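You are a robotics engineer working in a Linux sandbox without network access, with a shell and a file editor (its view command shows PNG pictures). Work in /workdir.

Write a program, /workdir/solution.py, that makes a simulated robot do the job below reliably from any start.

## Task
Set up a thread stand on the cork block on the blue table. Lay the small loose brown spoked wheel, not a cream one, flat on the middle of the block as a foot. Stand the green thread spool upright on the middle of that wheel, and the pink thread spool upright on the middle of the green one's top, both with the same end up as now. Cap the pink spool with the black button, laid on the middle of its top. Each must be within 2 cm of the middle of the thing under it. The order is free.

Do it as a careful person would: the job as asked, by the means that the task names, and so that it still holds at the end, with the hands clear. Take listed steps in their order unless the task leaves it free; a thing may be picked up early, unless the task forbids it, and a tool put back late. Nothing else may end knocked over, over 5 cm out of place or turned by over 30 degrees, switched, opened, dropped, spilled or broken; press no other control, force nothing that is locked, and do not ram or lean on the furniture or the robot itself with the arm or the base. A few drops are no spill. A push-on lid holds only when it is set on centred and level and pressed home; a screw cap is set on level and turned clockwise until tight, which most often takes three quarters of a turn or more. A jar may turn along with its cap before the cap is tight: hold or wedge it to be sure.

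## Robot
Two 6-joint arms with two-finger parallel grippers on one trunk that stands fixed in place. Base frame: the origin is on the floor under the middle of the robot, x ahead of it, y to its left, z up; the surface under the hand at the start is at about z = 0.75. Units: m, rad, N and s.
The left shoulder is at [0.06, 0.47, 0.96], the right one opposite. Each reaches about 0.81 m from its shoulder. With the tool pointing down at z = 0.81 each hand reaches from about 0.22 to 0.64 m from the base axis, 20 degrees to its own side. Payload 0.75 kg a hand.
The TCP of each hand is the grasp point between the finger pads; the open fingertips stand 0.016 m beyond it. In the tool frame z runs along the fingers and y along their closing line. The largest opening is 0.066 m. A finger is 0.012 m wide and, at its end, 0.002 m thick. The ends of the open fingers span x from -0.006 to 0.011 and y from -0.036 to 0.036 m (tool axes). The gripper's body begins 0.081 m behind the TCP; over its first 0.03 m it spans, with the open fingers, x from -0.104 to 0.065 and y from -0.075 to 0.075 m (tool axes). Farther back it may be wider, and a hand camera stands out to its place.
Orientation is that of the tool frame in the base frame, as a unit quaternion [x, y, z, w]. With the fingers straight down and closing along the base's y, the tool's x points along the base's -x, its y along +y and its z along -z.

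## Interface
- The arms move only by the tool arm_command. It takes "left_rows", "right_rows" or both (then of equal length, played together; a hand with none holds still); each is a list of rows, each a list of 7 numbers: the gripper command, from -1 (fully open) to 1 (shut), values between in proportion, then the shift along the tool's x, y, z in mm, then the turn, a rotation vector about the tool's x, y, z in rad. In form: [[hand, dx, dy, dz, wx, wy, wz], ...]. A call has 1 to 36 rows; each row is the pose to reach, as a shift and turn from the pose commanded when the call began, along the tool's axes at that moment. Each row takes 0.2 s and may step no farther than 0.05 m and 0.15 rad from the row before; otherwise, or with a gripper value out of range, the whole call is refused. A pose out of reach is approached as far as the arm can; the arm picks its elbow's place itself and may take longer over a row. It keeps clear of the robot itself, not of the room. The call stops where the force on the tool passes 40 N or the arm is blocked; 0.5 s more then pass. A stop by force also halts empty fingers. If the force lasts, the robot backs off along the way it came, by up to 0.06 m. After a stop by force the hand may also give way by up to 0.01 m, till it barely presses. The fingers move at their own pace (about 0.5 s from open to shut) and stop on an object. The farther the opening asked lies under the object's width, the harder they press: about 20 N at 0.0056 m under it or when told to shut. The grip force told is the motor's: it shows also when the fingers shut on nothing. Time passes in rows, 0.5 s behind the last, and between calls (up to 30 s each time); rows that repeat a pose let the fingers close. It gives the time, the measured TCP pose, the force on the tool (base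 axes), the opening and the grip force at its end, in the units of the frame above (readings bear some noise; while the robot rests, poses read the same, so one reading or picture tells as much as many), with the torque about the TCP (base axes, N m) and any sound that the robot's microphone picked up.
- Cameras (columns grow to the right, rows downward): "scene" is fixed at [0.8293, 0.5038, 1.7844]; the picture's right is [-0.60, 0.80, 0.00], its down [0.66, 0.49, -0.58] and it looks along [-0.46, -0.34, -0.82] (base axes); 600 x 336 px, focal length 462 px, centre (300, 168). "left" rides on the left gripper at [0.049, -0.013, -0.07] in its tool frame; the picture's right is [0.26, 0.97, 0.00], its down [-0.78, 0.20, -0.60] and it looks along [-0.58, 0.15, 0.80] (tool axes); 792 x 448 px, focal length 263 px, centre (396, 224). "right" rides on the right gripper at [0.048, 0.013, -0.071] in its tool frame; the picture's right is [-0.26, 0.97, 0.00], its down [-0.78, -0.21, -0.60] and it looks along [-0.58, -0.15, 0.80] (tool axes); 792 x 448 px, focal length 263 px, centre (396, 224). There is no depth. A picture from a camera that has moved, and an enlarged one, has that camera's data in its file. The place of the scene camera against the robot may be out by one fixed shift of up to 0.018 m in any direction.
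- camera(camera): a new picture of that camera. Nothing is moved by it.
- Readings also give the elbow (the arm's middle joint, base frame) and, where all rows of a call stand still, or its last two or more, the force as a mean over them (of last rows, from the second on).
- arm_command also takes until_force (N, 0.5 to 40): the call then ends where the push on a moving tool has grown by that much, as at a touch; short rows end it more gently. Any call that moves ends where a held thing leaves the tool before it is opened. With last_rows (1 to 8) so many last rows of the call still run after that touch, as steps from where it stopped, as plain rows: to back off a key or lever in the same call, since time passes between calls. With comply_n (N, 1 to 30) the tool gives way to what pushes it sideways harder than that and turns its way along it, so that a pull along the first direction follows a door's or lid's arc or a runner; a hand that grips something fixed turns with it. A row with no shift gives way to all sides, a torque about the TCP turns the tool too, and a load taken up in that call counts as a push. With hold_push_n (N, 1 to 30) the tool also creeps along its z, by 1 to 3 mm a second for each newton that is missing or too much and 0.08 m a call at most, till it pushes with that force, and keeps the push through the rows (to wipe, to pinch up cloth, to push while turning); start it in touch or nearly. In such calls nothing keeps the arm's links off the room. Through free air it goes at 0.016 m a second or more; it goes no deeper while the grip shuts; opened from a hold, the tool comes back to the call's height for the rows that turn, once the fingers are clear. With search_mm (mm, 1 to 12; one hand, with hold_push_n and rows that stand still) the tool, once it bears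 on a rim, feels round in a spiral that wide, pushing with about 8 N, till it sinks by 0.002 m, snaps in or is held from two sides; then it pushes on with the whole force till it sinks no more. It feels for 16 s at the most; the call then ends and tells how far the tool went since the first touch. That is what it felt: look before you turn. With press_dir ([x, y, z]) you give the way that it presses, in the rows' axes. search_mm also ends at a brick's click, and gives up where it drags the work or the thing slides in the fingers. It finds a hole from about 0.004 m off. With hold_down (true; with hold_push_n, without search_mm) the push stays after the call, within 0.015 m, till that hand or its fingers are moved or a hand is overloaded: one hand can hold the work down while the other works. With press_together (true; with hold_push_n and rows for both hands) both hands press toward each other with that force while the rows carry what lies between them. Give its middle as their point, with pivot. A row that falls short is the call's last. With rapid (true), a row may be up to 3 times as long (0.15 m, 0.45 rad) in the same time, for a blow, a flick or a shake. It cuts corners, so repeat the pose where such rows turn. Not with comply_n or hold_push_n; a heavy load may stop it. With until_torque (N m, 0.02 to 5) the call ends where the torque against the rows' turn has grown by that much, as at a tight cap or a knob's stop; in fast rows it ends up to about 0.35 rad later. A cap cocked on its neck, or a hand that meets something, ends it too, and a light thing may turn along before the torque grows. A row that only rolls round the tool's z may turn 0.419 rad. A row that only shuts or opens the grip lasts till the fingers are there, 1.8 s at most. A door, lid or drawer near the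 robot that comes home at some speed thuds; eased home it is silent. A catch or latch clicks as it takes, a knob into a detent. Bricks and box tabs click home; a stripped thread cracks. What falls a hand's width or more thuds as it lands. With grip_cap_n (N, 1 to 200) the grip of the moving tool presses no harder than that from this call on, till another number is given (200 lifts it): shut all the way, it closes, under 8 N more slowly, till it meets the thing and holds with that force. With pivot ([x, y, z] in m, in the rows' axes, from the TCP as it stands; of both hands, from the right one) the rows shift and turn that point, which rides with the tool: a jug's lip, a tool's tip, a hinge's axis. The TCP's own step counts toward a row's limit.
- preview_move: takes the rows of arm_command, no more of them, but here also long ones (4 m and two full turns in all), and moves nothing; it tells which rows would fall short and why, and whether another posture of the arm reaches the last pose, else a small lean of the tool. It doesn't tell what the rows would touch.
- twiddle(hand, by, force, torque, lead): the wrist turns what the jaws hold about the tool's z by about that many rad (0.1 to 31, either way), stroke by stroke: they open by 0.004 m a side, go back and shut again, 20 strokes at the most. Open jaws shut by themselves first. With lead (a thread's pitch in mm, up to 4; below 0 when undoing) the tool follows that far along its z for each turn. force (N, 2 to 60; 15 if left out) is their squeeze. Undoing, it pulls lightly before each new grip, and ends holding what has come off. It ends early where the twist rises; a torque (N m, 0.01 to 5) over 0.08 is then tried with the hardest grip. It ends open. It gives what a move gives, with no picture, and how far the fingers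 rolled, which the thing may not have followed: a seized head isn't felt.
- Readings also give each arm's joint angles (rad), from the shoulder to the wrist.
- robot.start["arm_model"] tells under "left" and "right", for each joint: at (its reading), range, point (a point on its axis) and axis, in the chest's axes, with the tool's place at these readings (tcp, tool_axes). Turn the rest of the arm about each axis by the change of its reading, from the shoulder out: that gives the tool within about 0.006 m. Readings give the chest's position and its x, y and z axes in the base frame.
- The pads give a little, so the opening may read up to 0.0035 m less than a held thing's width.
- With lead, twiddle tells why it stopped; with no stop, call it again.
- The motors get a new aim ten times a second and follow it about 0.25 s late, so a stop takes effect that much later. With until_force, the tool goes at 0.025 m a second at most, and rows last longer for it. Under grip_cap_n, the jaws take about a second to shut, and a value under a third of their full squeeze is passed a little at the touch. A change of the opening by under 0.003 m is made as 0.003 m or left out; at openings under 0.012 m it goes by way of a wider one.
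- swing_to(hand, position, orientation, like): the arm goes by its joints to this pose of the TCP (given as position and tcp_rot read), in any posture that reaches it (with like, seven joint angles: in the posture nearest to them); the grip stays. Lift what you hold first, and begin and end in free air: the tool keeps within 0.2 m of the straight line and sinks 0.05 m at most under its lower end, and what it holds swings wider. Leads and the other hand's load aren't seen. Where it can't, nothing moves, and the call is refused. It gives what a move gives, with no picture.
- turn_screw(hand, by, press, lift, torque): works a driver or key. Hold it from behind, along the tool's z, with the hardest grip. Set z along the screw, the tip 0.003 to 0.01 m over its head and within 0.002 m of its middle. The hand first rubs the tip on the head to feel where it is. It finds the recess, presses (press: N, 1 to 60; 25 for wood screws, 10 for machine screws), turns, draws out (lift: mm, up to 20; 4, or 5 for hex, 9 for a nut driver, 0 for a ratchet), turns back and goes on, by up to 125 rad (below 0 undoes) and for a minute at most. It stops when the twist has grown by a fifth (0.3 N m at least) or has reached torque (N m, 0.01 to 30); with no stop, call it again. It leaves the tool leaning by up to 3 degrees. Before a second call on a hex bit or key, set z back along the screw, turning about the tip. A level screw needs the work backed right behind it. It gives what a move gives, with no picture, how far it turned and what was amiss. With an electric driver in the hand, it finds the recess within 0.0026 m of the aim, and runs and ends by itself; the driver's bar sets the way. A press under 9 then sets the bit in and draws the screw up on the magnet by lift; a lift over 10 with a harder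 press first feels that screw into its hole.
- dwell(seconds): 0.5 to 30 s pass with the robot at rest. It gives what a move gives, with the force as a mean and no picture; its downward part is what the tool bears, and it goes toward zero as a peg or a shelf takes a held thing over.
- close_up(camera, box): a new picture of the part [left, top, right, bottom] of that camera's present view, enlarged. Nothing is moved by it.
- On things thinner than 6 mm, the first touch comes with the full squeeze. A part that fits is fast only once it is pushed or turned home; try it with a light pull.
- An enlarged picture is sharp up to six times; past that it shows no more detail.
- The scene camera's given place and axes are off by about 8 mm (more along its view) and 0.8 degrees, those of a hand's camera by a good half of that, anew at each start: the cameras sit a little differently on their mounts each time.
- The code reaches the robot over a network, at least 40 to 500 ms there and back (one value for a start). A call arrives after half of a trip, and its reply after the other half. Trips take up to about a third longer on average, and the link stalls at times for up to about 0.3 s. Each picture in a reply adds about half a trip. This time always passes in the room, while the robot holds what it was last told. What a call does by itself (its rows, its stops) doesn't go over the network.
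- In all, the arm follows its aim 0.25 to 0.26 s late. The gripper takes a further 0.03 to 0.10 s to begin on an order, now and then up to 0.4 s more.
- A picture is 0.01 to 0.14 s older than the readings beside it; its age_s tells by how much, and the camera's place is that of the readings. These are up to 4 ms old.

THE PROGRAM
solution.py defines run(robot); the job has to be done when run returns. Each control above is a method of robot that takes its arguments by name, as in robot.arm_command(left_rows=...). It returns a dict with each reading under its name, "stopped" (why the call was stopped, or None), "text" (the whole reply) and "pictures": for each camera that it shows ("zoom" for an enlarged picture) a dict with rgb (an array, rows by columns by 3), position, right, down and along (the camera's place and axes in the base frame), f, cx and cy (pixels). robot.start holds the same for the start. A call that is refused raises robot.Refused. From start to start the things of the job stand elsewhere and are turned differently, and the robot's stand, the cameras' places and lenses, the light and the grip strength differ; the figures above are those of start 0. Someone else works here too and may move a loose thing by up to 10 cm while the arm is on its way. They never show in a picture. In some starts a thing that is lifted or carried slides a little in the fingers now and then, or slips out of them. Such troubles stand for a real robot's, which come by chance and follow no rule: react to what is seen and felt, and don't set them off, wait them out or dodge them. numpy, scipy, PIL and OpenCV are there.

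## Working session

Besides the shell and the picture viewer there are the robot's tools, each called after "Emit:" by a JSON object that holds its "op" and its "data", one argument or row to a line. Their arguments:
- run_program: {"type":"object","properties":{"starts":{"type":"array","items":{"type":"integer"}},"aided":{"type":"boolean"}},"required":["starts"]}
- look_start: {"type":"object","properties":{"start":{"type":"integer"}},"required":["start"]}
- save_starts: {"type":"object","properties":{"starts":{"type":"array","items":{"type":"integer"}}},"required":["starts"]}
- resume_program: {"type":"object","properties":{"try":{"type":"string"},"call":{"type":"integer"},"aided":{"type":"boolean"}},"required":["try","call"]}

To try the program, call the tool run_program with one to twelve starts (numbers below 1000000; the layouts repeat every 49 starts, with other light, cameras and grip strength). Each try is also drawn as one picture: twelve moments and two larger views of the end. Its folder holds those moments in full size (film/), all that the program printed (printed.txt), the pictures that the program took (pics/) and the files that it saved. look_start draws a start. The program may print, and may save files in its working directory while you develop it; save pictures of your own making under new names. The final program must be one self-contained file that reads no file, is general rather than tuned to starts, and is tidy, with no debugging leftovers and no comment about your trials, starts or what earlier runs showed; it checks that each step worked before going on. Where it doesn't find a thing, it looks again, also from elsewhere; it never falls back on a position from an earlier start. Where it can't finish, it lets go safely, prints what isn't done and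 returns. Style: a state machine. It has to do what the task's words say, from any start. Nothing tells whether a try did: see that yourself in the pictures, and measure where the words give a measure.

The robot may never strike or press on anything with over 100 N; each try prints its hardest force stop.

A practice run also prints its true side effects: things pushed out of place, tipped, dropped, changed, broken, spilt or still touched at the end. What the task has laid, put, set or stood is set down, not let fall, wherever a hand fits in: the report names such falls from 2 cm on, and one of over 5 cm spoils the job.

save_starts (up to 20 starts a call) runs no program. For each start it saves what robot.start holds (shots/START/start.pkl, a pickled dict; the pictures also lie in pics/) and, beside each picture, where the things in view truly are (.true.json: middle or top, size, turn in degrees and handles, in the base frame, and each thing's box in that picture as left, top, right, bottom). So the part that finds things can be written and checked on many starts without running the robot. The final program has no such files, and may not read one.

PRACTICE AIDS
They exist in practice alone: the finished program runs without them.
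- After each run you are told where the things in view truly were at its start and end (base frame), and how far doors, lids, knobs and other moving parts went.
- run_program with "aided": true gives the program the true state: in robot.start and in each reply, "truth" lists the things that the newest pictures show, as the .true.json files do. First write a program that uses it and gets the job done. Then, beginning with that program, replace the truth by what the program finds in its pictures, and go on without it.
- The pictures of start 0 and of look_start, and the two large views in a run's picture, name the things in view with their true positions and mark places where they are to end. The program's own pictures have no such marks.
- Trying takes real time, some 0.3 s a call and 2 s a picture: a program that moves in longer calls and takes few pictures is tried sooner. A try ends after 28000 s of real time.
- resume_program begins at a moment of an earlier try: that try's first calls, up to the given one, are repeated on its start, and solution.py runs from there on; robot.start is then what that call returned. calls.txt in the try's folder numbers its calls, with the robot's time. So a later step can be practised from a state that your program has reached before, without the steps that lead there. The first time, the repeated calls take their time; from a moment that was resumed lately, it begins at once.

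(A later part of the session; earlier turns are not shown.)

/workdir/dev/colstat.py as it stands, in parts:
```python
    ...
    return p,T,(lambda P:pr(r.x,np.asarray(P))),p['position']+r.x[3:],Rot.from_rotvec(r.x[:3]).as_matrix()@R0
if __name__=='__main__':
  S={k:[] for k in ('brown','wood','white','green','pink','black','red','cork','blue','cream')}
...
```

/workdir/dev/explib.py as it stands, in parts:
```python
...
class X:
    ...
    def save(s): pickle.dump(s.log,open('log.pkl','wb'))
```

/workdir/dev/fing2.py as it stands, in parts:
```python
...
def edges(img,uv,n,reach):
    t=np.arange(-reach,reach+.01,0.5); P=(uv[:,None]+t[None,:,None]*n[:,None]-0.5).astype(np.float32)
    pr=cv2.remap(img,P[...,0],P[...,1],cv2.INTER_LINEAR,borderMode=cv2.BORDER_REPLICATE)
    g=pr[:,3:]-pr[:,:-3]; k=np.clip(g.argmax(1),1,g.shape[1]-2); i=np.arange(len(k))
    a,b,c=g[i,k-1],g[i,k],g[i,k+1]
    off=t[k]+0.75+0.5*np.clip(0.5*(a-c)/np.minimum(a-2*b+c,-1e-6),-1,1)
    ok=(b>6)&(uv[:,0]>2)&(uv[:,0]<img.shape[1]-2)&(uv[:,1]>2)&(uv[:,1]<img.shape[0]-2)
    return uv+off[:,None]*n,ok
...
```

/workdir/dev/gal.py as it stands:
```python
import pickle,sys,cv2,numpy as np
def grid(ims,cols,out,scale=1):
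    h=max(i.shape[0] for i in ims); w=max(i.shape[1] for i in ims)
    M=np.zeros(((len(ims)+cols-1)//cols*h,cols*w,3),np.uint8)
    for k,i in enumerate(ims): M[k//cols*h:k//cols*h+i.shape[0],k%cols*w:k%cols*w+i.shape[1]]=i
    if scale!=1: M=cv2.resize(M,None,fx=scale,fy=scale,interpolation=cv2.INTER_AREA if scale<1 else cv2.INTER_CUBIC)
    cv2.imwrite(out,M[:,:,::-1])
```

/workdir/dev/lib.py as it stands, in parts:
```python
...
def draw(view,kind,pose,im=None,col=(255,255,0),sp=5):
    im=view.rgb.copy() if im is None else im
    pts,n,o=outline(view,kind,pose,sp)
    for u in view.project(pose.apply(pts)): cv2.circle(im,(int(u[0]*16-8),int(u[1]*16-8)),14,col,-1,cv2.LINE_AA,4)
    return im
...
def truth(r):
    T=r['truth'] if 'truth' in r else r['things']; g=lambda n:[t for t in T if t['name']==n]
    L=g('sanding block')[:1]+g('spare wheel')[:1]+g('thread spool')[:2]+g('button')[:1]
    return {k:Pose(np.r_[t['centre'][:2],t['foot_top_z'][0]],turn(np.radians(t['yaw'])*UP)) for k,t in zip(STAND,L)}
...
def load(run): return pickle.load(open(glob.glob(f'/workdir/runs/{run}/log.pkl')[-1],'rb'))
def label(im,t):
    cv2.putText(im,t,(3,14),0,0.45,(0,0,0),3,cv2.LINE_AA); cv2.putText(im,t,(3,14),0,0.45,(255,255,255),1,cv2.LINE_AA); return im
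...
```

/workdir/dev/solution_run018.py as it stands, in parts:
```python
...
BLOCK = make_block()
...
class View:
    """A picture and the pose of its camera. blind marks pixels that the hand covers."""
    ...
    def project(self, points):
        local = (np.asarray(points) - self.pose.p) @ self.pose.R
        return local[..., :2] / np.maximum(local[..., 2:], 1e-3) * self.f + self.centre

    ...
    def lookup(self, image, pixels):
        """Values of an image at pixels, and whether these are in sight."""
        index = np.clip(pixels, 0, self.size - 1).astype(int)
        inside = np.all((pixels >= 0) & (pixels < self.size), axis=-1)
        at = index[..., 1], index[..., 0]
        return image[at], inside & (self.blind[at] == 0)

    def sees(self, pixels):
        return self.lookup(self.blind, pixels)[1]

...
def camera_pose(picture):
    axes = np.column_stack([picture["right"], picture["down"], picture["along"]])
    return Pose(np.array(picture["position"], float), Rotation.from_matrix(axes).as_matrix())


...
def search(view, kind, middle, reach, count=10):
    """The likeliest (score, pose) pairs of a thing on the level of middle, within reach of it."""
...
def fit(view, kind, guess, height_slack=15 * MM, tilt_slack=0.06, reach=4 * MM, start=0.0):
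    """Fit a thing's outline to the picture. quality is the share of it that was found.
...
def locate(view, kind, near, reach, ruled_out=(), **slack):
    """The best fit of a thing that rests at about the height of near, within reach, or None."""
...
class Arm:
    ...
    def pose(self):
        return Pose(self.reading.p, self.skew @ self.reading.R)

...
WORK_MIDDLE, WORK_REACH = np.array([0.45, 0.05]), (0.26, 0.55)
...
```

View /workdir/runs/019_start47/pics/184_zoom.png

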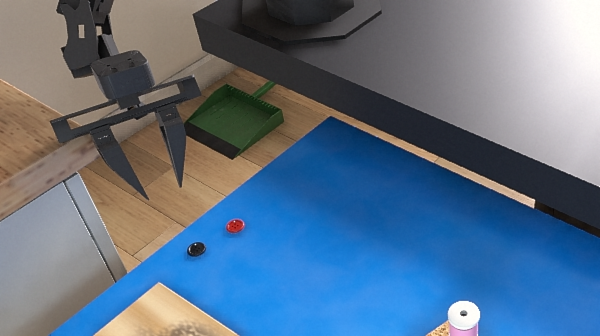

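View /workdir/runs/019_start47/pics/183_right.png

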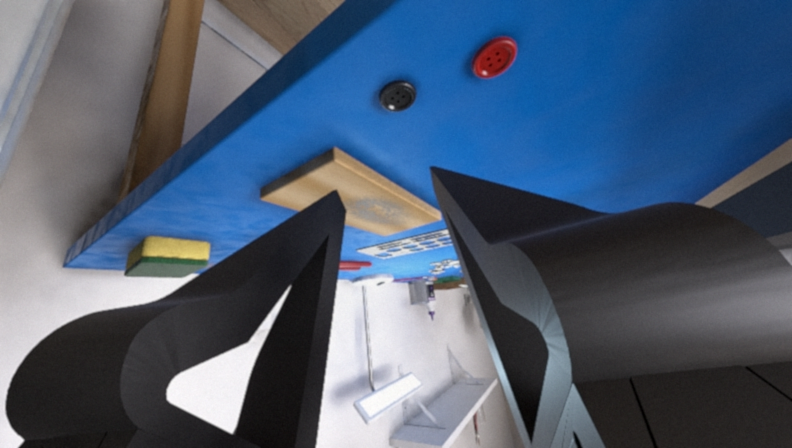

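```bash
cd /workdir; grep -l "was stopped" runs/*/printed.txt | while read f; do echo $f; grep "was stopped" $f | cut -c1-160; done; ls shots | wc -l; ls shots | sort -n | tr '\n' ' '; ls dev; cat src/c_vision.py
```

```text
runs/008_start9/printed.txt
CARRY: the left arm was stopped: stopped in row 8 (left hand): the held thing left the tool; the commanded pose is now the measured one
SET_DOWN: the left arm was stopped: stopped in row 8 (left hand): the held thing left the tool; the commanded pose is now the measured one
runs/009_start5/printed.txt
SET_DOWN: the right arm was stopped: stopped in row 5 (right hand): the force on the tool passed its limit at 40 N (the readings are from after the stop); the c
runs/009_start9/printed.txt
CARRY: the left arm was stopped: stopped in row 18 (left hand): the held thing left the tool; the commanded pose is now the measured one
CARRY: the left arm was stopped: stopped in row 20 (left hand): the held thing left the tool; the commanded pose is now the measured one
runs/011_start17/printed.txt
CARRY: the right arm was stopped: stopped in row 18 (right hand): the held thing left the tool; the commanded pose is now the measured one
runs/011_start5/printed.txt
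CARRY: the right arm was stopped: stopped in row 16 (right hand): the held thing left the tool; the commanded pose is now the measured one
runs/012_start29/printed.txt
CARRY: the left arm was stopped: stopped in row 14 (left hand): the held thing left the tool; the commanded pose is now the measured one
runs/013_start34/printed.txt
CARRY: the right arm was stopped: stopped in row 10 (right hand): the held thing left the tool; the commanded pose is now the measured one
CARRY: the right arm was stopped: stopped in row 6 (right hand): the held thing left the tool; the commanded pose is now the measured one
runs/015_start62/printed.txt
CARRY: the left arm was stopped: stopped in row 14 (left hand): the held thing left the tool; the commanded pose is now the measured one
CARRY: the left arm was stopped: stopped in row 24 (left hand): the held thing left the tool; the commanded pose is now the measured one
runs/015_start85/printed.txt
SET_DOWN: the left arm was stopped: stopped in row 5 (left hand): the held thing left the tool; the commanded pose is now the measured one
runs/016_start53/printed.txt
CARRY: the left arm was stopped: stopped in row 8 (left hand): the held thing left the tool; the commanded pose is now the measured one
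runs/017_start66/printed.txt
CARRY: the right arm was stopped: stopped in row 28 (right hand): the held thing left the tool; the commanded pose is now the measured one
SET_DOWN: the right arm was stopped: stopped in row 4 (right hand): the held thing left the tool; the commanded pose is now the measured one
runs/017_start71/printed.txt
CARRY: the left arm was stopped: stopped in row 19 (left hand): the held thing left the tool; the commanded pose is now the measured one
runs/017_start73/printed.txt
CARRY: the left arm was stopped: stopped in row 9 (left hand): the held thing left the tool; the commanded pose is now the measured one
runs/017_start75/printed.txt
CARRY: the right arm was stopped: stopped in row 9 (right hand): the held thing left the tool; the commanded pose is now the measured one
runs/017_start76/printed.txt
CARRY: the left arm was stopped: stopped in row 7 (left hand): the held thing left the tool; the commanded pose is now the measured one
runs/018_start47/printed.txt
APPROACH: the right arm was stopped: stopped in row 10 (right hand): the force on the tool passed its limit at 40 N (the readings are from after the stop); the 
runs/018_start80/printed.txt
CARRY: the right arm was stopped: stopped in row 19 (right hand): the held thing left the tool; the commanded pose is now the measured one
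40
0 1 2 3 4 5 6 7 8 9 10 11 12 13 14 15 16 17 18 19 20 21 22 23 24 25 26 27 28 29 30 31 32 33 34 35 36 37 38 39 blk.py
blk2.py
calls.py
colstat.py
depth.py
drop.py
dropb.py
exp2.py
exp3.py
exp4.py
explib.py
fg.npy
fing.py
fing2.py
fol.py
fol2.py
fr.py
fr2.py
fr3.py
fs.py
gal.py
geo.py
hooks.py
kin.py
lib.py
ly.py
mont.py
mv.py
pnp0.py
reall.py
reall2.py
refit.py
rel.py
sc.py
sc2.py
show.py
show2.py
slips.py
solution_run018.py
src_v1
st.py
summ.py
t.py
t1.py
t2.py
t3.py
t4.py


# ----------------------------------------------------------------------------- vision

def above(value, limit, softness):
    return 0.5 + 0.5 * np.tanh((value - limit) / (2 * softness))


def likeness(rgb, colour):
    """How well each pixel matches a named colour, from 0 to 1."""
    r, g, b = np.moveaxis(np.asarray(rgb, np.float32) + 8, -1, 0)
    red, blue, light = np.log(r / g), np.log(b / g), (r + g + b) / 3
    if colour == "blue":
        return above(blue - red, 0.5, 0.08) * above(blue, 0.1, 0.04) * above(-red, 0.2, 0.05)
    if colour == "green":
        return above(-red, 0.3, 0.06) * above(-blue, -0.03, 0.04)
    if colour == "pink":
        return above(red, 0.18, 0.04) * above(-red, -0.9, 0.06) * above(blue, 0.0, 0.04)
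    if colour == "tan":
        warm = above(red - blue, 0.2, 0.05) * above(-red, -0.7, 0.06) * above(-blue, 0.02, 0.03)
        return np.maximum(warm, above(r, 250, 3) * above(g, 235, 5))
    if colour == "brown":
        return (above(red - blue, 0.4, 0.05) * above(red, 0.15, 0.03) * above(-red, -0.8, 0.06)
                * above(-blue, 0.0, 0.06))
    grey = (above(-np.abs(red + 0.05), -0.25, 0.04) * above(-np.abs(blue - 0.08), -0.27, 0.04))
    if colour == "white":
        return grey * above(light, 70, 8) * above(-red, -0.15, 0.03)
    if colour == "black":
        return grey * above(-light, -115, 10)
    return grey


class View:
    """A picture and the pose of its camera. blind marks pixels that the hand covers."""

    def __init__(self, picture, pose):
        self.rgb = np.asarray(picture["rgb"])
        self.f = picture["f"]
        self.centre = np.array([picture["cx"], picture["cy"]])
        self.size = np.array(self.rgb.shape[1::-1])
        self.pose = pose
        self.blind = np.zeros(self.rgb.shape[:2], np.uint8)
        self.maps = {}

    @cached_property
    def smooth(self):
        return cv2.GaussianBlur(self.rgb.astype(np.float32), (0, 0), 0.7)

    def project(self, points):
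        local = (np.asarray(points) - self.pose.p) @ self.pose.R
        return local[..., :2] / np.maximum(local[..., 2:], 1e-3) * self.f + self.centre

    def scale(self, point):
        """Pixels per metre at a point."""
        return self.f / max((point - self.pose.p) @ self.pose.R[:, 2], 0.02)

    def grazes(self, point):
        """Whether a point is seen from less than 30 degrees above it."""
        return unit(self.pose.p - point)[2] < 0.5

    def slide(self, kind, pose, height):
        """A seen thing's pose, levelled and moved along the line of sight to a known height."""
        sight = kind.top(pose) - self.pose.p
        top = self.pose.p + sight * (height + kind.height - self.pose.p[2]) / sight[2]
        return Pose(top - kind.height * UP, pose.levelled().R)

    def cover(self, points, margin=0.0):
        hull = cv2.convexHull(np.clip(self.project(points), -9000, 9000).astype(np.int32))
        cv2.fillConvexPoly(self.blind, hull, 1)
        cv2.polylines(self.blind, [hull], True, 1, max(1, int(2 * margin)))

    def cover_fingers(self, tool, opening):
        for side in (-1, 1):
            shape = [finger_section(side, opening, rise) for rise in (0, 25 * MM, 60 * MM)]
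            self.cover(tool.apply(np.vstack(shape)), 0.6 * MM * self.scale(tool.p))
            bulge = [finger_section(side, opening + grow, rise) * [1.4, 1, 1]
                     for grow in (0, 22 * MM) for rise in (34 * MM, 62 * MM)]
            self.cover(tool.apply(np.vstack(bulge)))

    def lookup(self, image, pixels):
        """Values of an image at pixels, and whether these are in sight."""
        index = np.clip(pixels, 0, self.size - 1).astype(int)
        inside = np.all((pixels >= 0) & (pixels < self.size), axis=-1)
        at = index[..., 1], index[..., 0]
        return image[at], inside & (self.blind[at] == 0)

    def sees(self, pixels):
        return self.lookup(self.blind, pixels)[1]

    def colour_map(self, colour, scale):
        """Likeness of every pixel; scale (pixels per metre) sets the size of specks and holes."""
        if colour not in self.maps:
            light = np.log(self.smooth[..., 0] + 8)
            if colour == "speckled":
                grain = max(0.6, 0.4 * MM * scale)
                detail = (cv2.GaussianBlur(light, (0, 0), grain)
                          - cv2.GaussianBlur(light, (0, 0), 3 * grain))
                rough = cv2.GaussianBlur(np.minimum(np.abs(detail), 0.04), (0, 0), 4 * grain)
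                self.maps[colour] = above(rough, 0.009, 0.002)
            elif colour == "hollow":
                plug = np.ones((2 * int(6 * MM * scale) + 1,) * 2, np.uint8)
                depth = cv2.morphologyEx(light, cv2.MORPH_BLACKHAT, plug)
                self.maps[colour] = above(depth, 0.35, 0.08)
            else:
                self.maps[colour] = likeness(self.smooth, colour)
        return self.maps[colour]


def camera_pose(picture):
    axes = np.column_stack([picture["right"], picture["down"], picture["along"]])
    return Pose(np.array(picture["position"], float), Rotation.from_matrix(axes).as_matrix())


def match(view, kind, places, yaws):
    """How well the colours agree with the thing standing at each of these places."""
    cos, sin = np.cos(yaws)[:, None], np.sin(yaws)[:, None]
    scale = view.scale(places.mean(axis=0))
    score = np.ones(len(places))
    for colour, wanted, points in kind.patches:
        x, y, z = points.T
        offsets = np.stack([cos * x - sin * y, sin * x + cos * y, z + 0 * cos], axis=-1)
        values, seen = view.lookup(view.colour_map(colour, scale),
                                   view.project(places[:, None] + offsets))
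        values = values if wanted else 1 - values
        share = np.where(seen, values, 0.4 if wanted else 0.7).mean(axis=1)
        score *= share if wanted else 0.25 + 0.75 * share
        score *= (not wanted) | (seen.mean(axis=1) > 0.25)
    return score


def search(view, kind, middle, reach, count=10):
    """The likeliest (score, pose) pairs of a thing on the level of middle, within reach of it."""
    step = (7 if kind is BLOCK else 2) * MM
    axes = [np.arange(-r, r + step / 2, step) for r in np.broadcast_to(reach, 2)]
    places = middle + np.stack(np.meshgrid(*axes, [0.0]), axis=-1).reshape(-1, 3)
    colour = kind.patches[0][0]
    near_colour = cv2.dilate(view.colour_map(colour, 1.0), np.ones((3, 3)))
    probes = view.project(places[:, None] + kind.patches[0][2][::3])
    values, seen = view.lookup(near_colour, probes)
    places = places[(values * seen).mean(axis=1) > 0.25]
    if not len(places):
        return []
    if kind is BLOCK:
        turns = np.arange(0, np.pi, np.pi / 18)
        yaws, places = np.tile(turns, len(places)), np.repeat(places, len(turns), axis=0)
    else:
        yaws = np.arctan2(*(view.pose.p - places)[:, 1::-1].T)
    scores = np.concatenate([match(view, kind, places[i:i + 4000], yaws[i:i + 4000])
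                             for i in range(0, len(places), 4000)])
    found = []
    while len(found) < count and scores.max() > 0.12:
        best = scores.argmax()
        found.append((float(scores[best]), Pose(places[best], turn(yaws[best] * UP))))
        scores[np.linalg.norm(places - places[best], axis=1) < 0.7 * kind.size] = 0
    return found


def outline(view, kind, pose, spacing):
    """Visible outline of a thing: its own-frame points, normals in the picture, part numbers."""
    points, normals, owners = [], [], []
    hidden = np.zeros_like(view.blind)
    for number, part in enumerate(kind.parts):
        pixels = np.clip(view.project(pose.apply(part.points)), -9000, 9000)
        order = cv2.convexHull(pixels.astype(np.float32), returnPoints=False)[:, 0]
        order = np.append(order, order[0])
        sides = np.diff(pixels[order], axis=0)
        along = np.append(0, np.cumsum(np.linalg.norm(sides, axis=1)))
        stops = np.arange(spacing / 2, along[-1], spacing)
        side = np.searchsorted(along, stops) - 1
        normal = unit(sides[side] @ [[0, -1], [1, 0]])
        own = np.column_stack([np.interp(stops, along, c) for c in part.points[order].T])
        covered, seen = view.lookup(hidden, view.project(pose.apply(own)))
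        keep = seen & (part.hole | (covered == 0))
        points.append(own[keep])
        normals.append(-normal[keep] if part.hole else normal[keep])
        owners.append(np.full(keep.sum(), number))
        if not part.hole:
            polygon = pixels[order].astype(np.int32)
            cv2.fillConvexPoly(hidden, polygon, 1)
            cv2.polylines(hidden, [polygon], True, 1, max(3, int(spacing)))
    return np.vstack(points), np.vstack(normals), np.concatenate(owners)


def in_sight(view, kind, pose):
    """Whether enough of a thing's outline shows for a fit."""
    shown = MM * len(outline(view, kind, pose, MM * view.scale(kind.top(pose)))[0])
    return shown > min(4 * kind.size, 55 * MM)


def profiles(view, pixels, normals, reach):
    """Colours along the normals, at every half pixel."""
    steps = np.arange(-np.ceil(reach), np.ceil(reach) + 0.25, 0.5)
    at = (pixels[:, None] + steps[:, None] * normals[:, None] - 0.5).astype(np.float32)
    return steps, cv2.remap(view.smooth, at[..., 0], at[..., 1], cv2.INTER_LINEAR,
                            borderMode=cv2.BORDER_REPLICATE)


def peaks(steps, strength, weight):
    """Where each profile's weighted strength peaks, refined between samples, and the index."""
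    rows = np.arange(len(strength))
    summit = np.zeros(strength.shape, bool)
    summit[:, 1:-1] = ((strength[:, 1:-1] >= strength[:, :-2])
                       & (strength[:, 1:-1] >= strength[:, 2:]))
    best = np.clip((strength * weight * summit).argmax(axis=1), 1, strength.shape[1] - 2)
    a, b, c = (strength[rows, best + k] for k in (-1, 0, 1))
    offset = np.clip(0.5 * (a - c) / np.minimum(a - 2 * b + c, -1e-6), -1, 1)
    return steps[best] + 0.5 * offset, (rows, best)


def colour_borders(view, pixels, normals, colours, reach, depth):
    """Offsets along the normals at which each colour ends, and how clearly it does.

    The wheel is hardly browner than cork and the button mirrors the table, so their
    borders are taken where red falls and where blue rises. Shade and gleam take a thing's
    colour away, so a border is also where the colour of the table or of a thread begins.
    """
    steps, rgb = profiles(view, pixels, normals, reach + depth)
    k = int(2 * depth)
    inside, outside = np.s_[:, :-2 * k], np.s_[:, 2 * k:]
    change = rgb[:, k + 2:2 - k] - rgb[:, k - 2:-k - 2]
    red, _, blue = np.moveaxis(rgb + 8, -1, 0)
    if colours[0] == "brown":
        strength, fitting = -change[..., 0], likeness(rgb[inside], "brown")
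    elif colours[0] == "black":
        table = likeness(rgb, "blue")
        gleam = table[outside] * (1 - table[inside])
        rise = above(blue[outside] / blue[inside], 1.2, 0.1) * (0.5 + 0.5 * table[outside])
        strength = np.maximum(change[..., 2], -change[..., 0] * gleam)
        fitting = np.maximum(rise, 0.8 * gleam)
    elif colours[0] == "cork":
        table = above(np.log(blue / red), 0.3, 0.06)
        strength, fitting = change[..., 2] - change[..., 0], table[outside] * (1 - table[inside])
    else:
        own, beyond = np.zeros_like(red), likeness(rgb, "blue")
        for colour in set(colours):
            like = likeness(rgb, colour)
            own[colours == colour] = like[colours == colour]
            if colour in THREADS:
                beyond[colours != colour] = np.maximum(beyond, like)[colours != colour]
        strength = np.linalg.norm(change, axis=-1)
        fitting = np.maximum(own[inside] * (1 - 0.7 * own[outside]),
                             0.7 * beyond[outside] * (1 - beyond[inside]))
    steps = steps[k:-k]
    offsets, at = peaks(steps, strength, (0.03 + fitting) * np.exp(-0.5 * (steps / reach) ** 2))
    return offsets, np.clip(strength[at] / 20, 0, 1) * fitting[at]


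def align(view, pose, prior, slack, points, normals, targets, weights, tolerance):
    """Move a pose so that its points meet the edges; slack is how far it may leave the prior."""
    for _ in range(5):
        arms = points @ pose.R.T
        local = (pose.p + arms - view.pose.p) @ view.pose.R
        errors = np.sum((view.project(pose.p + arms) - targets) * normals, axis=1)
        inward = -np.sum(normals * local[:, :2], axis=1) / local[:, 2]
        pull = np.column_stack([normals, inward]) * (view.f / local[:, 2:]) @ view.pose.R.T
        jacobian = np.hstack([pull, np.cross(arms, pull)])
        trust = weights / (1 + (errors / tolerance) ** 2) ** 2 / (3 * tolerance) ** 2
        drift = np.append(pose.p - prior.p, turn_of(pose.R @ prior.R.T))
        information = jacobian.T @ (trust[:, None] * jacobian) + np.diag(1 / slack ** 2)
        step = np.linalg.solve(information, -jacobian.T @ (trust * errors) - drift / slack ** 2)
        pose = Pose(pose.p + step[:3], turn(step[3:]) @ pose.R)
    return pose, np.abs(errors) < 1.5 * tolerance, np.linalg.inv(information)


def spoke_angle(view, pose):
    """The turn about its axis that brings the wheel model's holes onto the seen ones."""
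    points = ring(SPOKE_PITCH, WHEEL.height, 72)
    red, seen = view.lookup(view.smooth[..., 0], view.project(pose.apply(points)))
    face = view.lookup(view.smooth[..., 0], view.project(pose.apply(WHEEL.patches[0][2])))[0]
    odd = np.abs(red - np.median(face))
    wave = np.sum((odd - odd.mean()) * seen * np.exp(6j * np.arctan2(points[:, 1], points[:, 0])))
    return np.angle(-wave) / 6


@dataclass(frozen=True, eq=False)
class Fit:
    pose: Pose
    quality: float
    doubt: np.ndarray


def fit(view, kind, guess, height_slack=15 * MM, tilt_slack=0.06, reach=4 * MM, start=0.0):
    """Fit a thing's outline to the picture. quality is the share of it that was found.

    The fit begins at the guess shifted by start, and seeks edges within reach of the outline.
    """
    slack = np.array([0.05, 0.05, height_slack, tilt_slack, tilt_slack, 0.3])
    scale = view.scale(kind.top(guess))
    colours = np.array([part.colour for part in kind.parts])
    coarse = 2.2 if kind is BLOCK else 1.0
    finest = max(1.5, 0.3 * MM * coarse * scale)
    pose = guess.shifted(start)
    for stage, window in enumerate(np.geomspace(max(reach * coarse * scale, finest), finest, 7)):
        if kind is WHEEL and stage < 4:
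            spin = turn(spoke_angle(view, pose) * pose.R[:, 2])
            pose, guess = Pose(pose.p, spin @ pose.R), Pose(guess.p, spin @ guess.R)
        points, normals, owners = outline(view, kind, pose, max(1.5, 0.04 * kind.size * scale))
        if len(points) < 30:
            return Fit(pose, 0.0, np.diag(slack ** 2))
        pixels = view.project(pose.apply(points))
        offsets, clear = colour_borders(view, pixels, normals, colours[owners], window + 0.5,
                                        max(2.0, 0.9 * MM * scale))
        if kind is WHEEL and stage == 0:
            clear[owners > 1] = 0
        targets = pixels + offsets[:, None] * normals
        pose, close, doubt = align(view, pose, guess, slack, points, normals, targets, clear,
                                   0.45 * window)
    return Fit(pose, float(np.mean(close & (clear > 0.15))), doubt)


def fit_around(view, kind, guess, **slack):
    """The best fit from a guess or, while that is poor, from wider and wider rings around it."""
    best = fit(view, kind, guess, **slack)
    across = turn_onto(UP, unit(guess.p - view.pose.p))
    for step in (1, 2, 3):
        if best.quality < 0.7:
            shifts = ring(step * 5.5 * MM, 0.0, 6 * step) @ across.T
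            others = [fit(view, kind, guess, start=shift, **slack) for shift in shifts]
            best = max(best, *others, key=lambda seen: seen.quality - 0.1 * (seen is not best))
    return best


def locate(view, kind, near, reach, ruled_out=(), **slack):
    """The best fit of a thing that rests at about the height of near, within reach, or None."""
    best, merit = None, 0.2
    for score, guess in search(view, kind, near, reach):
        if score > merit and all(flat_distance(guess.p, place) > 30 * MM for place in ruled_out):
            seen = fit(view, kind, guess, **slack)
            believable = abs(seen.pose.p[2] - near[2]) < 30 * MM and seen.pose.tilt < 0.3
            if believable and seen.quality > 0.55 and score * seen.quality > merit:
                best, merit = seen, score * seen.quality
    return best


def fit_fingertips(view, opening):
    """The tool's pose in the frame of the view, from the outline of the two fingertips."""
    points, normals = [], []
    for side in (-1, 1):
        end = finger_section(side, opening, 0)
        chain = [finger_section(side, opening, 18 * MM)[0], *end[:3],
                 finger_section(side, opening, 22 * MM)[2]]
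        for a, b, count in zip(chain, chain[1:], (16, 2, 12, 16)):
            points.append(a + np.linspace(0.15, 0.85, count)[:, None] * (b - a))
            direction = unit(view.project(b) - view.project(a))
            normals.append(np.tile(side * direction @ [[0, 1], [-1, 0]], (count, 1)))
    points, normals = np.vstack(points), np.vstack(normals)
    scale = view.scale(TIP_Z * UP)
    light = cv2.GaussianBlur(view.smooth[..., 2], (0, 0), 0.5 * MM * scale)
    across, along = np.arange(-13, 13.1, 0.6) * MM, np.arange(-12, 12.1, 2) * MM
    best, pose = -1.0, None
    for depth in along:
        shifts = np.stack(np.meshgrid(across, across, [depth]), -1).reshape(-1, 3) @ view.pose.R.T
        pixels, gap = view.project(points + shifts[:, None]), 0.7 * MM * scale * normals
        contrast = view.lookup(light, pixels + gap)[0] - view.lookup(light, pixels - gap)[0]
        scores = np.tanh(contrast / 40).mean(axis=1)
        if scores.max() > best:
            best, pose = scores.max(), Pose(shifts[scores.argmax()])
    slack = np.array([0.03, 0.03, 0.03, 0.006, 0.006, 0.006])
    for window in np.array([1.5, 1.0, 0.6, 0.4, 0.3]) * MM * scale:
        pixels = view.project(pose.apply(points))
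        steps, rgb = profiles(view, pixels, normals, window + 2)
        strength = rgb[:, 4:, 2] - rgb[:, :-4, 2]
        offsets, at = peaks(steps[2:-2], strength, 1.0)
        clear = np.clip(strength[at] / 20, 0, 1) * view.sees(pixels)
        pose, close, doubt = align(view, pose, Pose(np.zeros(3)), slack, points, normals,
                                   pixels + offsets[:, None] * normals, clear, 0.3 * window)
    return Fit(pose, float(np.mean(close & (clear > 0.3))), doubt)
```

Emit:
{"op": "save_starts", "data": {
  "starts": [40,41,42,43,44,45,46,47,48]
}}

```text
shots/40: start.pkl, pics/000_scene.true.json, pics/000_right.true.json, pics/000_left.true.json
shots/41: start.pkl, pics/000_scene.true.json, pics/000_right.true.json, pics/000_left.true.json
shots/42: start.pkl, pics/000_scene.true.json, pics/000_right.true.json, pics/000_left.true.json
shots/43: start.pkl, pics/000_scene.true.json, pics/000_right.true.json, pics/000_left.true.json
shots/44: start.pkl, pics/000_scene.true.json, pics/000_right.true.json, pics/000_left.true.json
shots/45: start.pkl, pics/000_scene.true.json, pics/000_right.true.json, pics/000_left.true.json
shots/46: start.pkl, pics/000_scene.true.json, pics/000_right.true.json, pics/000_left.true.json
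shots/47: start.pkl, pics/000_scene.true.json, pics/000_right.true.json, pics/000_left.true.json
shots/48: start.pkl, pics/000_scene.true.json, pics/000_right.true.json, pics/000_left.true.json
```

```bash
cd /workdir; ls runs | tr '\n' ' '; cat runs/018_start47/pics/007_zoom.json; cat dev/sc2.py | head -50
```

```text
002_start1 004_start0 005_start10 005_start18 005_start59 006_start1 006_start12 006_start21 006_start3 007_start0 008_start0 008_start12 008_start8 008_start9 009_start12 009_start13 009_start2 009_start5 009_start8 009_start9 010_start13 010_start19 010_start2 010_start23 010_start30 010_start39 010_start5 010_start9 011_start1 011_start10 011_start11 011_start14 011_start15 011_start16 011_start17 011_start3 011_start4 011_start5 011_start6 011_start7 012_start18 012_start20 012_start21 012_start22 012_start24 012_start25 012_start26 012_start27 012_start28 012_start29 012_start31 012_start32 013_start0 013_start12 013_start13 013_start19 013_start33 013_start34 013_start35 013_start36 013_start37 013_start38 013_start39 013_start8 014_start57 014_start68 014_start83 015_start49 015_start62 015_start85 015_start87 016_start50 016_start51 016_start52 016_start53 016_start54 016_start55 016_start56 016_start58 016_start60 016_start61 016_start63 016_start64 017_start65 017_start66 017_start67 017_start69 017_start70 017_start71 017_start72 017_start73 017_start74 017_start75 017_start76 017_start77 018_start40 018_start41 018_start42 018_start43 018_start44 018_start45 018_start46 018_start47 018_start48 018_start78 018_start79 018_start80 019_start47 {"position": [0.7385, 0.2342, 1.3704], "right": [-0.5566, 0.8308, 0.0], "down": [0.5609, 0.3757, -0.7377], "along": [-0.6129, -0.4106, -0.6751], "f": 1384.7, "cx": 900.0, "cy": 504.0, "age_s": 0.041}from lib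 import *
import os,re
from multiprocessing import Pool
def one(d):
    L=pickle.load(open(d+'/log.pkl','rb')); e=L['extra'][0]
    v=unpack(L['scenes'][0]); lay=Layout(); t=time.process_time(); lay.take_stock(v); t=time.process_time()-t
    out=[]
    for th in lay.things:
        old=e[5].get(th.name)
        if (old is None)!=(th.pose is None) or old is not None and flat_distance(old[0],th.pose.p)>0.005:
            out.append('%s %s -> %s'%(th.name,old and old[0],th.pose and th.pose.p))
    return os.path.basename(d),t,out
with Pool(4) as P: R=P.map(one,sorted(glob.glob('/workdir/runs/'+sys.argv[1])))
print(len(R),'cpu',np.percentile([r[1] for r in R],[50,90,100]))
for r in R:
    if r[2]: print(r[0],r[2])
```

```bash
cd /workdir; cat dev/lib.py; cat > dev/edge.py <<'EOF'
from lib import *
import os,re,json
from PIL import Image
def mosaic(d):
    zs=sorted(glob.glob(d+'/pics/*_zoom.png'))[:9]
    js=[json.load(open(z[:-4]+'.json')) for z in zs]
    if len(zs)<9 or any(j['position']!=js[0]['position'] for j in js): return None
    t=[np.array(Image.open(z).convert('RGB')) for z in zs]
    rgb=np.vstack([np.hstack(t[3*j:3*j+3]) for j in range(3)])
    return View({**js[0],'rgb':rgb},camera_pose(js[0]))
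def runs_by_layout():
    out={}
    for d in sorted(glob.glob('/workdir/runs/01[1-8]_*')):
        out[int(d.split('start')[1])%49]=d
    return out
if __name__=='__main__':
    R=runs_by_layout(); tiles=[]
    for k in sorted(R):
        v=mosaic(R[k])
        if v is None: print('no',k); continue
        xs=np.arange(1.0,0.1,-0.005); ys=np.arange(0.8,-0.8,-0.005)
        P=np.stack([*np.meshgrid(xs,ys,indexing='ij'),np.full((len(xs),len(ys)),0.75)],-1)
        px=v.project(P); im=np.stack([v.lookup(v.rgb[...,c],px)[0] for c in range(3)],-1); seen=v.sees(px)
        im[~seen]=0; im=np.ascontiguousarray(im)
        for y in (-0.4,0,0.4): cv2.line(im,(int((0.8-y)/0.005),0),(int((0.8-y)/0.005),6),(255,255,0))
        cv2.putText(im,str(k),(2,14),0,0.5,(255,255,0))
        tiles.append(im)
    while len(tiles)%5: tiles.append(0*tiles[0])
    big=np.vstack([np.hstack(tiles[i:i+5]) for i in range(0,len(tiles),5)])
    Image.fromarray(big).save('/workdir/dev/edges.png'); print(big.shape)
EOF
cd dev; python3 edge.py
```

```text
import glob,pickle,json,sys,time
for _f in sorted(glob.glob('/workdir/src/*.py')): exec(compile(open(_f).read(),_f,'exec'))
sys.path.insert(0,'/workdir/dev')
from gal import grid
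np.set_printoptions(precision=2,suppress=True,linewidth=190)
KINDS={k.name:k for k in STAND}
def draw(view,kind,pose,im=None,col=(255,255,0),sp=5):
    im=view.rgb.copy() if im is None else im
    pts,n,o=outline(view,kind,pose,sp)
    for u in view.project(pose.apply(pts)): cv2.circle(im,(int(u[0]*16-8),int(u[1]*16-8)),14,col,-1,cv2.LINE_AA,4)
    return im
def crop(im,uv,r=150):
    im=cv2.copyMakeBorder(im,r,r,r,r,0); u,v=np.clip(uv,0,[im.shape[1]-2*r,im.shape[0]-2*r]).astype(int); return im[v:v+2*r,u:u+2*r].copy()
def truth(r):
    T=r['truth'] if 'truth' in r else r['things']; g=lambda n:[t for t in T if t['name']==n]
    L=g('sanding block')[:1]+g('spare wheel')[:1]+g('thread spool')[:2]+g('button')[:1]
    return {k:Pose(np.r_[t['centre'][:2],t['foot_top_z'][0]],turn(np.radians(t['yaw'])*UP)) for k,t in zip(STAND,L)}
def unpack(d):
    v=View(dict(rgb=cv2.imdecode(d['png'],1),f=d['f'],cx=d['c'][0],cy=d['c'][1]),Pose(d['p'],d['R']))
    v.blind=cv2.imdecode(d['blind'],0); return v
def load(run): return pickle.load(open(glob.glob(f'/workdir/runs/{run}/log.pkl')[-1],'rb'))
def label(im,t):
    cv2.putText(im,t,(3,14),0,0.45,(0,0,0),3,cv2.LINE_AA); cv2.putText(im,t,(3,14),0,0.45,(255,255,255),1,cv2.LINE_AA); return im
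def tile(v,k,pose,text,size=300,guess=None):
    im=v.rgb.copy(); im[v.blind>0]=im[v.blind>0]*0.7+[50,0,0]
    if guess is not None: draw(v,k,guess,im,(255,0,255),9)
    draw(v,k,pose,im)
    c=pose.p+pose.R[:,2]*k.height/2; r=int(np.clip(v.scale(c)*max(k.radius*1.5,k.height*0.8),40,300))
    return label(cv2.resize(crop(im,v.project(c),r),(size,size),interpolation=cv2.INTER_AREA if 2*r>size else cv2.INTER_CUBIC),text)
(1800, 1600, 3)
```

View /workdir/dev/edges.png

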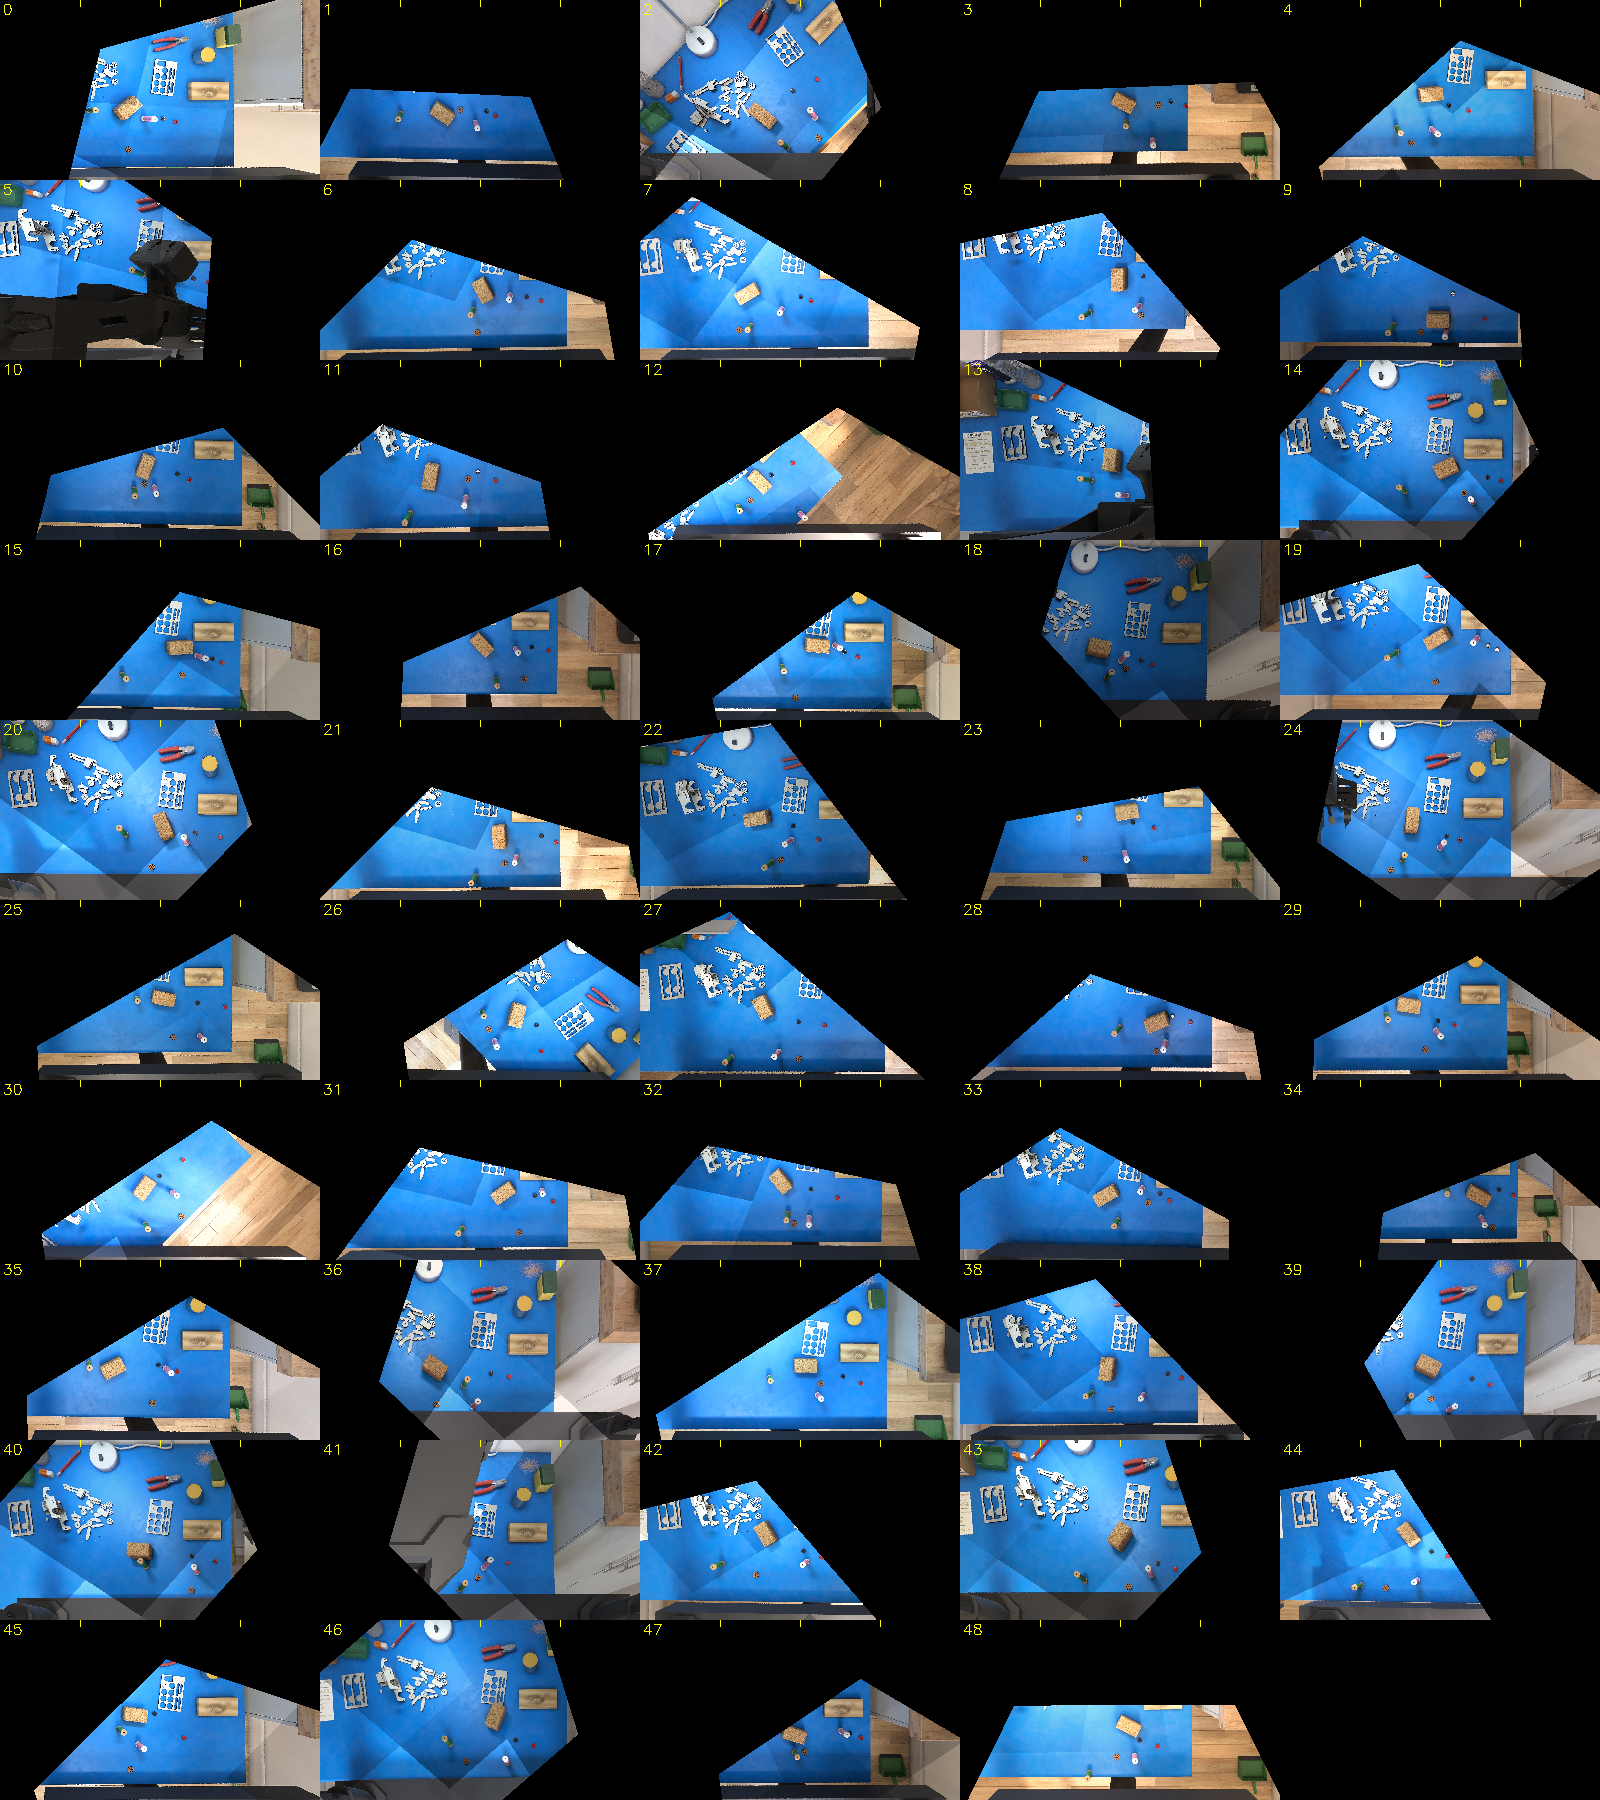

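```bash
cd /workdir; for s in 41 43; do cat runs/018_start$s/printed.txt; ls runs/018_start$s/pics | grep -E "(left|right|scene).png" | tr '\n' ' '; echo; done
cat > dev/blk3.py <<'EOF'
from lib import *
from PIL import Image
for s in (41,43):
    d=f'/workdir/runs/018_start{s}'
    T=truth(json.load(open(f'/workdir/shots/{s}/pics/000_scene.true.json'))) if False else None
    tr=json.load(open(f'/workdir/shots/{s}/pics/000_scene.true.json'))
    things=tr['things'] if isinstance(tr,dict) else tr
    b=[t for t in things if t['name']=='sanding block'][0]; p=np.r_[b['centre'][:2],0.75]
    print(s,p)
    tiles=[]
    for f in sorted(glob.glob(d+'/pics/*_left.png')+glob.glob(d+'/pics/*_right.png')):
        if '000_' in f: continue
        j=json.load(open(f[:-4]+'.json')); rgb=np.array(Image.open(f).convert('RGB'))
        v=View({**j,'rgb':rgb},camera_pose(j))
        c=search(v,BLOCK,p,0.13)
        seen=locate(v,BLOCK,p,0.13)
        print('  ',f[-14:],v.pose.p,[round(x[0],2) for x in c[:3]],seen and (seen.pose.p,round(seen.quality,2)))
        tiles.append(label(cv2.resize(rgb,(396,224),interpolation=cv2.INTER_AREA),f[-14:]))
    while len(tiles)%4: tiles.append(0*tiles[0])
    Image.fromarray(np.vstack([np.hstack(tiles[i:i+4]) for i in range(0,len(tiles),4)])).save(f'/workdir/dev/blk{s}.png')
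EOF
cd dev; python3 blk3.py
```

```text
INSPECT: the cork block is not where it was
The thread stand is built. Off the middle: brown wheel 1.8 mm, green spool 1.8 mm, pink spool 1.7 mm, black button 1.8 mm
000_left.png 000_right.png 000_scene.png 016_right.png 020_right.png 023_right.png 029_left.png 032_left.png 056_left.png 059_left.png 063_left.png 067_left.png 076_left.png 080_left.png 117_left.png 120_left.png 159_left.png 162_left.png 203_left.png 
INSPECT: the cork block is not where it was
The thread stand is built. Off the middle: brown wheel 0.9 mm, green spool 2.2 mm, pink spool 2.4 mm, black button 0.5 mm
000_left.png 000_right.png 000_scene.png 028_right.png 032_right.png 035_right.png 038_right.png 066_right.png 069_right.png 073_right.png 076_right.png 084_right.png 091_left.png 094_left.png 134_left.png 141_right.png 144_right.png 180_right.png 183_right.png 219_right.png 
41 [0.54 0.1  0.75]
   /016_right.png [ 0.41 -0.24  0.98] [0.24, 0.18] None
   /020_right.png [ 0.45 -0.31  1.02] [0.74, 0.58, 0.44] (array([0.54, 0.1 , 0.76]), 1.0)
   /023_right.png [ 0.43 -0.    0.96] [0.75, 0.4, 0.38] (array([0.53, 0.1 , 0.75]), 1.0)
   s/029_left.png [0.43 0.16 0.98] [0.8, 0.45, 0.37] (array([0.54, 0.1 , 0.75]), 0.83)
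   s/032_left.png [0.24 0.12 0.98] [0.73, 0.44, 0.38] None
   s/056_left.png [0.48 0.12 0.88] [0.6, 0.44, 0.34] (array([0.54, 0.1 , 0.75]), 0.69)
   s/059_left.png [0.48 0.14 0.87] [0.6, 0.38, 0.32] (array([0.54, 0.1 , 0.75]), 0.75)
   s/063_left.png [0.48 0.14 0.86] [0.63, 0.34, 0.34] (array([0.54, 0.1 , 0.75]), 0.78)
   s/067_left.png [0.48 0.14 0.85] [0.59, 0.35, 0.34] (array([0.54, 0.1 , 0.75]), 0.79)
   s/076_left.png [0.44 0.16 0.98] [0.79, 0.45, 0.35] (array([0.54, 0.1 , 0.75]), 0.82)
   s/080_left.png [0.18 0.21 0.98] [] None
   s/117_left.png [0.44 0.16 0.98] [0.7, 0.4, 0.37] (array([0.54, 0.1 , 0.75]), 0.82)
   s/120_left.png [0.29 0.08 0.98] [0.78, 0.44, 0.41] None
   s/159_left.png [0.44 0.16 0.98] [0.66, 0.36, 0.31] (array([0.54, 0.1 , 0.75]), 0.8)
   s/162_left.png [0.34 0.05 0.98] [0.79, 0.42, 0.32] (array([0.53, 0.11, 0.74]), 0.91)
   s/203_left.png [0.44 0.16 0.98] [0.65, 0.36, 0.32] (array([0.54, 0.1 , 0.75]), 0.83)
43 [ 0.49 -0.01  0.75]
   /028_right.png [ 0.48 -0.29  0.98] [0.29, 0.24, 0.22] (array([ 0.49, -0.02,  0.75]), 0.87)
   /032_right.png [ 0.51 -0.37  1.02] [0.73, 0.48, 0.39] None
   /035_right.png [ 0.39 -0.11  0.98] [0.82, 0.41, 0.41] (array([ 0.49, -0.02,  0.75]), 0.99)
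   /038_right.png [ 0.2  -0.15  0.98] [0.21, 0.16] None
   /066_right.png [ 0.44 -0.05  0.87] [0.68, 0.42, 0.35] (array([ 0.49, -0.01,  0.75]), 0.82)
   /069_right.png [ 0.44 -0.06  0.86] [0.69, 0.39, 0.34] (array([ 0.49, -0.01,  0.75]), 0.79)
   /073_right.png [ 0.44 -0.05  0.86] [0.68, 0.4, 0.37] (array([ 0.49, -0.01,  0.75]), 0.77)
   /076_right.png [ 0.44 -0.05  0.85] [0.64, 0.37, 0.35] (array([ 0.49, -0.01,  0.75]), 0.82)
   /084_right.png [ 0.4  -0.1   0.98] [0.82, 0.4, 0.38] (array([ 0.49, -0.02,  0.75]), 0.99)
   s/091_left.png [0.4  0.06 0.98] [0.8, 0.47, 0.42] (array([ 0.5 , -0.01,  0.74]), 0.99)
   s/094_left.png [0.21 0.27 0.98] [0.8, 0.61, 0.47] (array([ 0.49, -0.01,  0.74]), 0.89)
   s/134_left.png [0.41 0.07 0.98] [0.74, 0.43, 0.4] (array([ 0.5 , -0.01,  0.74]), 0.99)
   /141_right.png [ 0.4  -0.09  0.98] [0.75, 0.36, 0.35] (array([ 0.49, -0.02,  0.75]), 0.9)
   /144_right.png [ 0.23 -0.25  0.98] [0.76, 0.46, 0.46] (array([ 0.49, -0.01,  0.75]), 0.94)
   /180_right.png [ 0.4  -0.09  0.98] [0.77, 0.37, 0.35] (array([ 0.49, -0.02,  0.75]), 0.9)
   /183_right.png [ 0.27 -0.27  0.98] [0.78, 0.44, 0.44] (array([ 0.49, -0.01,  0.74]), 0.94)
   /219_right.png [ 0.4  -0.09  0.98] [0.77, 0.38, 0.36] (array([ 0.49, -0.02,  0.75]), 0.89)
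```

```bash
cd /workdir/dev; cat > blk4.py <<'EOF'
from edge import *
R=runs_by_layout(); tiles=[]
for s in (41,43):
    v=mosaic(R[s]); mid=np.append(WORK_MIDDLE,0.75)
    im=v.rgb.copy()
    for sc,g in search(v,BLOCK,mid,WORK_REACH)[:6]:
        f=fit(v,BLOCK,g); print(s,round(sc,2),g.p,'->',f.pose.p,round(f.quality,2),round(f.pose.tilt,2))
    seen=locate(v,BLOCK,mid,WORK_REACH); print('chosen',seen and seen.pose.p)
    if seen: draw(v,BLOCK,seen.pose,im)
    tiles.append(cv2.resize(im,(900,504),interpolation=cv2.INTER_AREA))
Image.fromarray(np.hstack(tiles)).save('blk4.png')
EOF
python3 blk4.py
```

```text
41 0.59 [ 0.49 -0.16  0.75] -> [ 0.49 -0.16  0.75] 0.01 0.0
41 0.54 [ 0.49 -0.23  0.75] -> [ 0.5  -0.24  0.75] 0.2 0.0
41 0.5 [ 0.52 -0.2   0.75] -> [ 0.52 -0.19  0.75] 0.71 0.01
41 0.44 [ 0.71 -0.23  0.75] -> [ 0.71 -0.22  0.75] 0.1 0.0
41 0.37 [ 0.69 -0.16  0.75] -> [ 0.69 -0.16  0.75] 0.12 0.0
41 0.37 [ 0.52 -0.27  0.75] -> [ 0.52 -0.26  0.75] 0.5 0.01
chosen [ 0.52 -0.19  0.75]
43 0.75 [ 0.48 -0.03  0.75] -> [ 0.49 -0.02  0.75] 0.2 0.0
43 0.54 [ 0.58 -0.3   0.75] -> [ 0.58 -0.3   0.75] 0.21 0.0
43 0.51 [ 0.56 -0.26  0.75] -> [ 0.57 -0.27  0.75] 0.09 0.0
43 0.5 [0.7  0.43 0.75] -> [0.71 0.43 0.75] 0.2 0.02
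43 0.5 [0.45 0.   0.75] -> [ 0.45 -0.    0.75] 0.03 0.0
43 0.5 [ 0.53 -0.03  0.75] -> [ 0.52 -0.03  0.75] 0.05 0.01
chosen None
```

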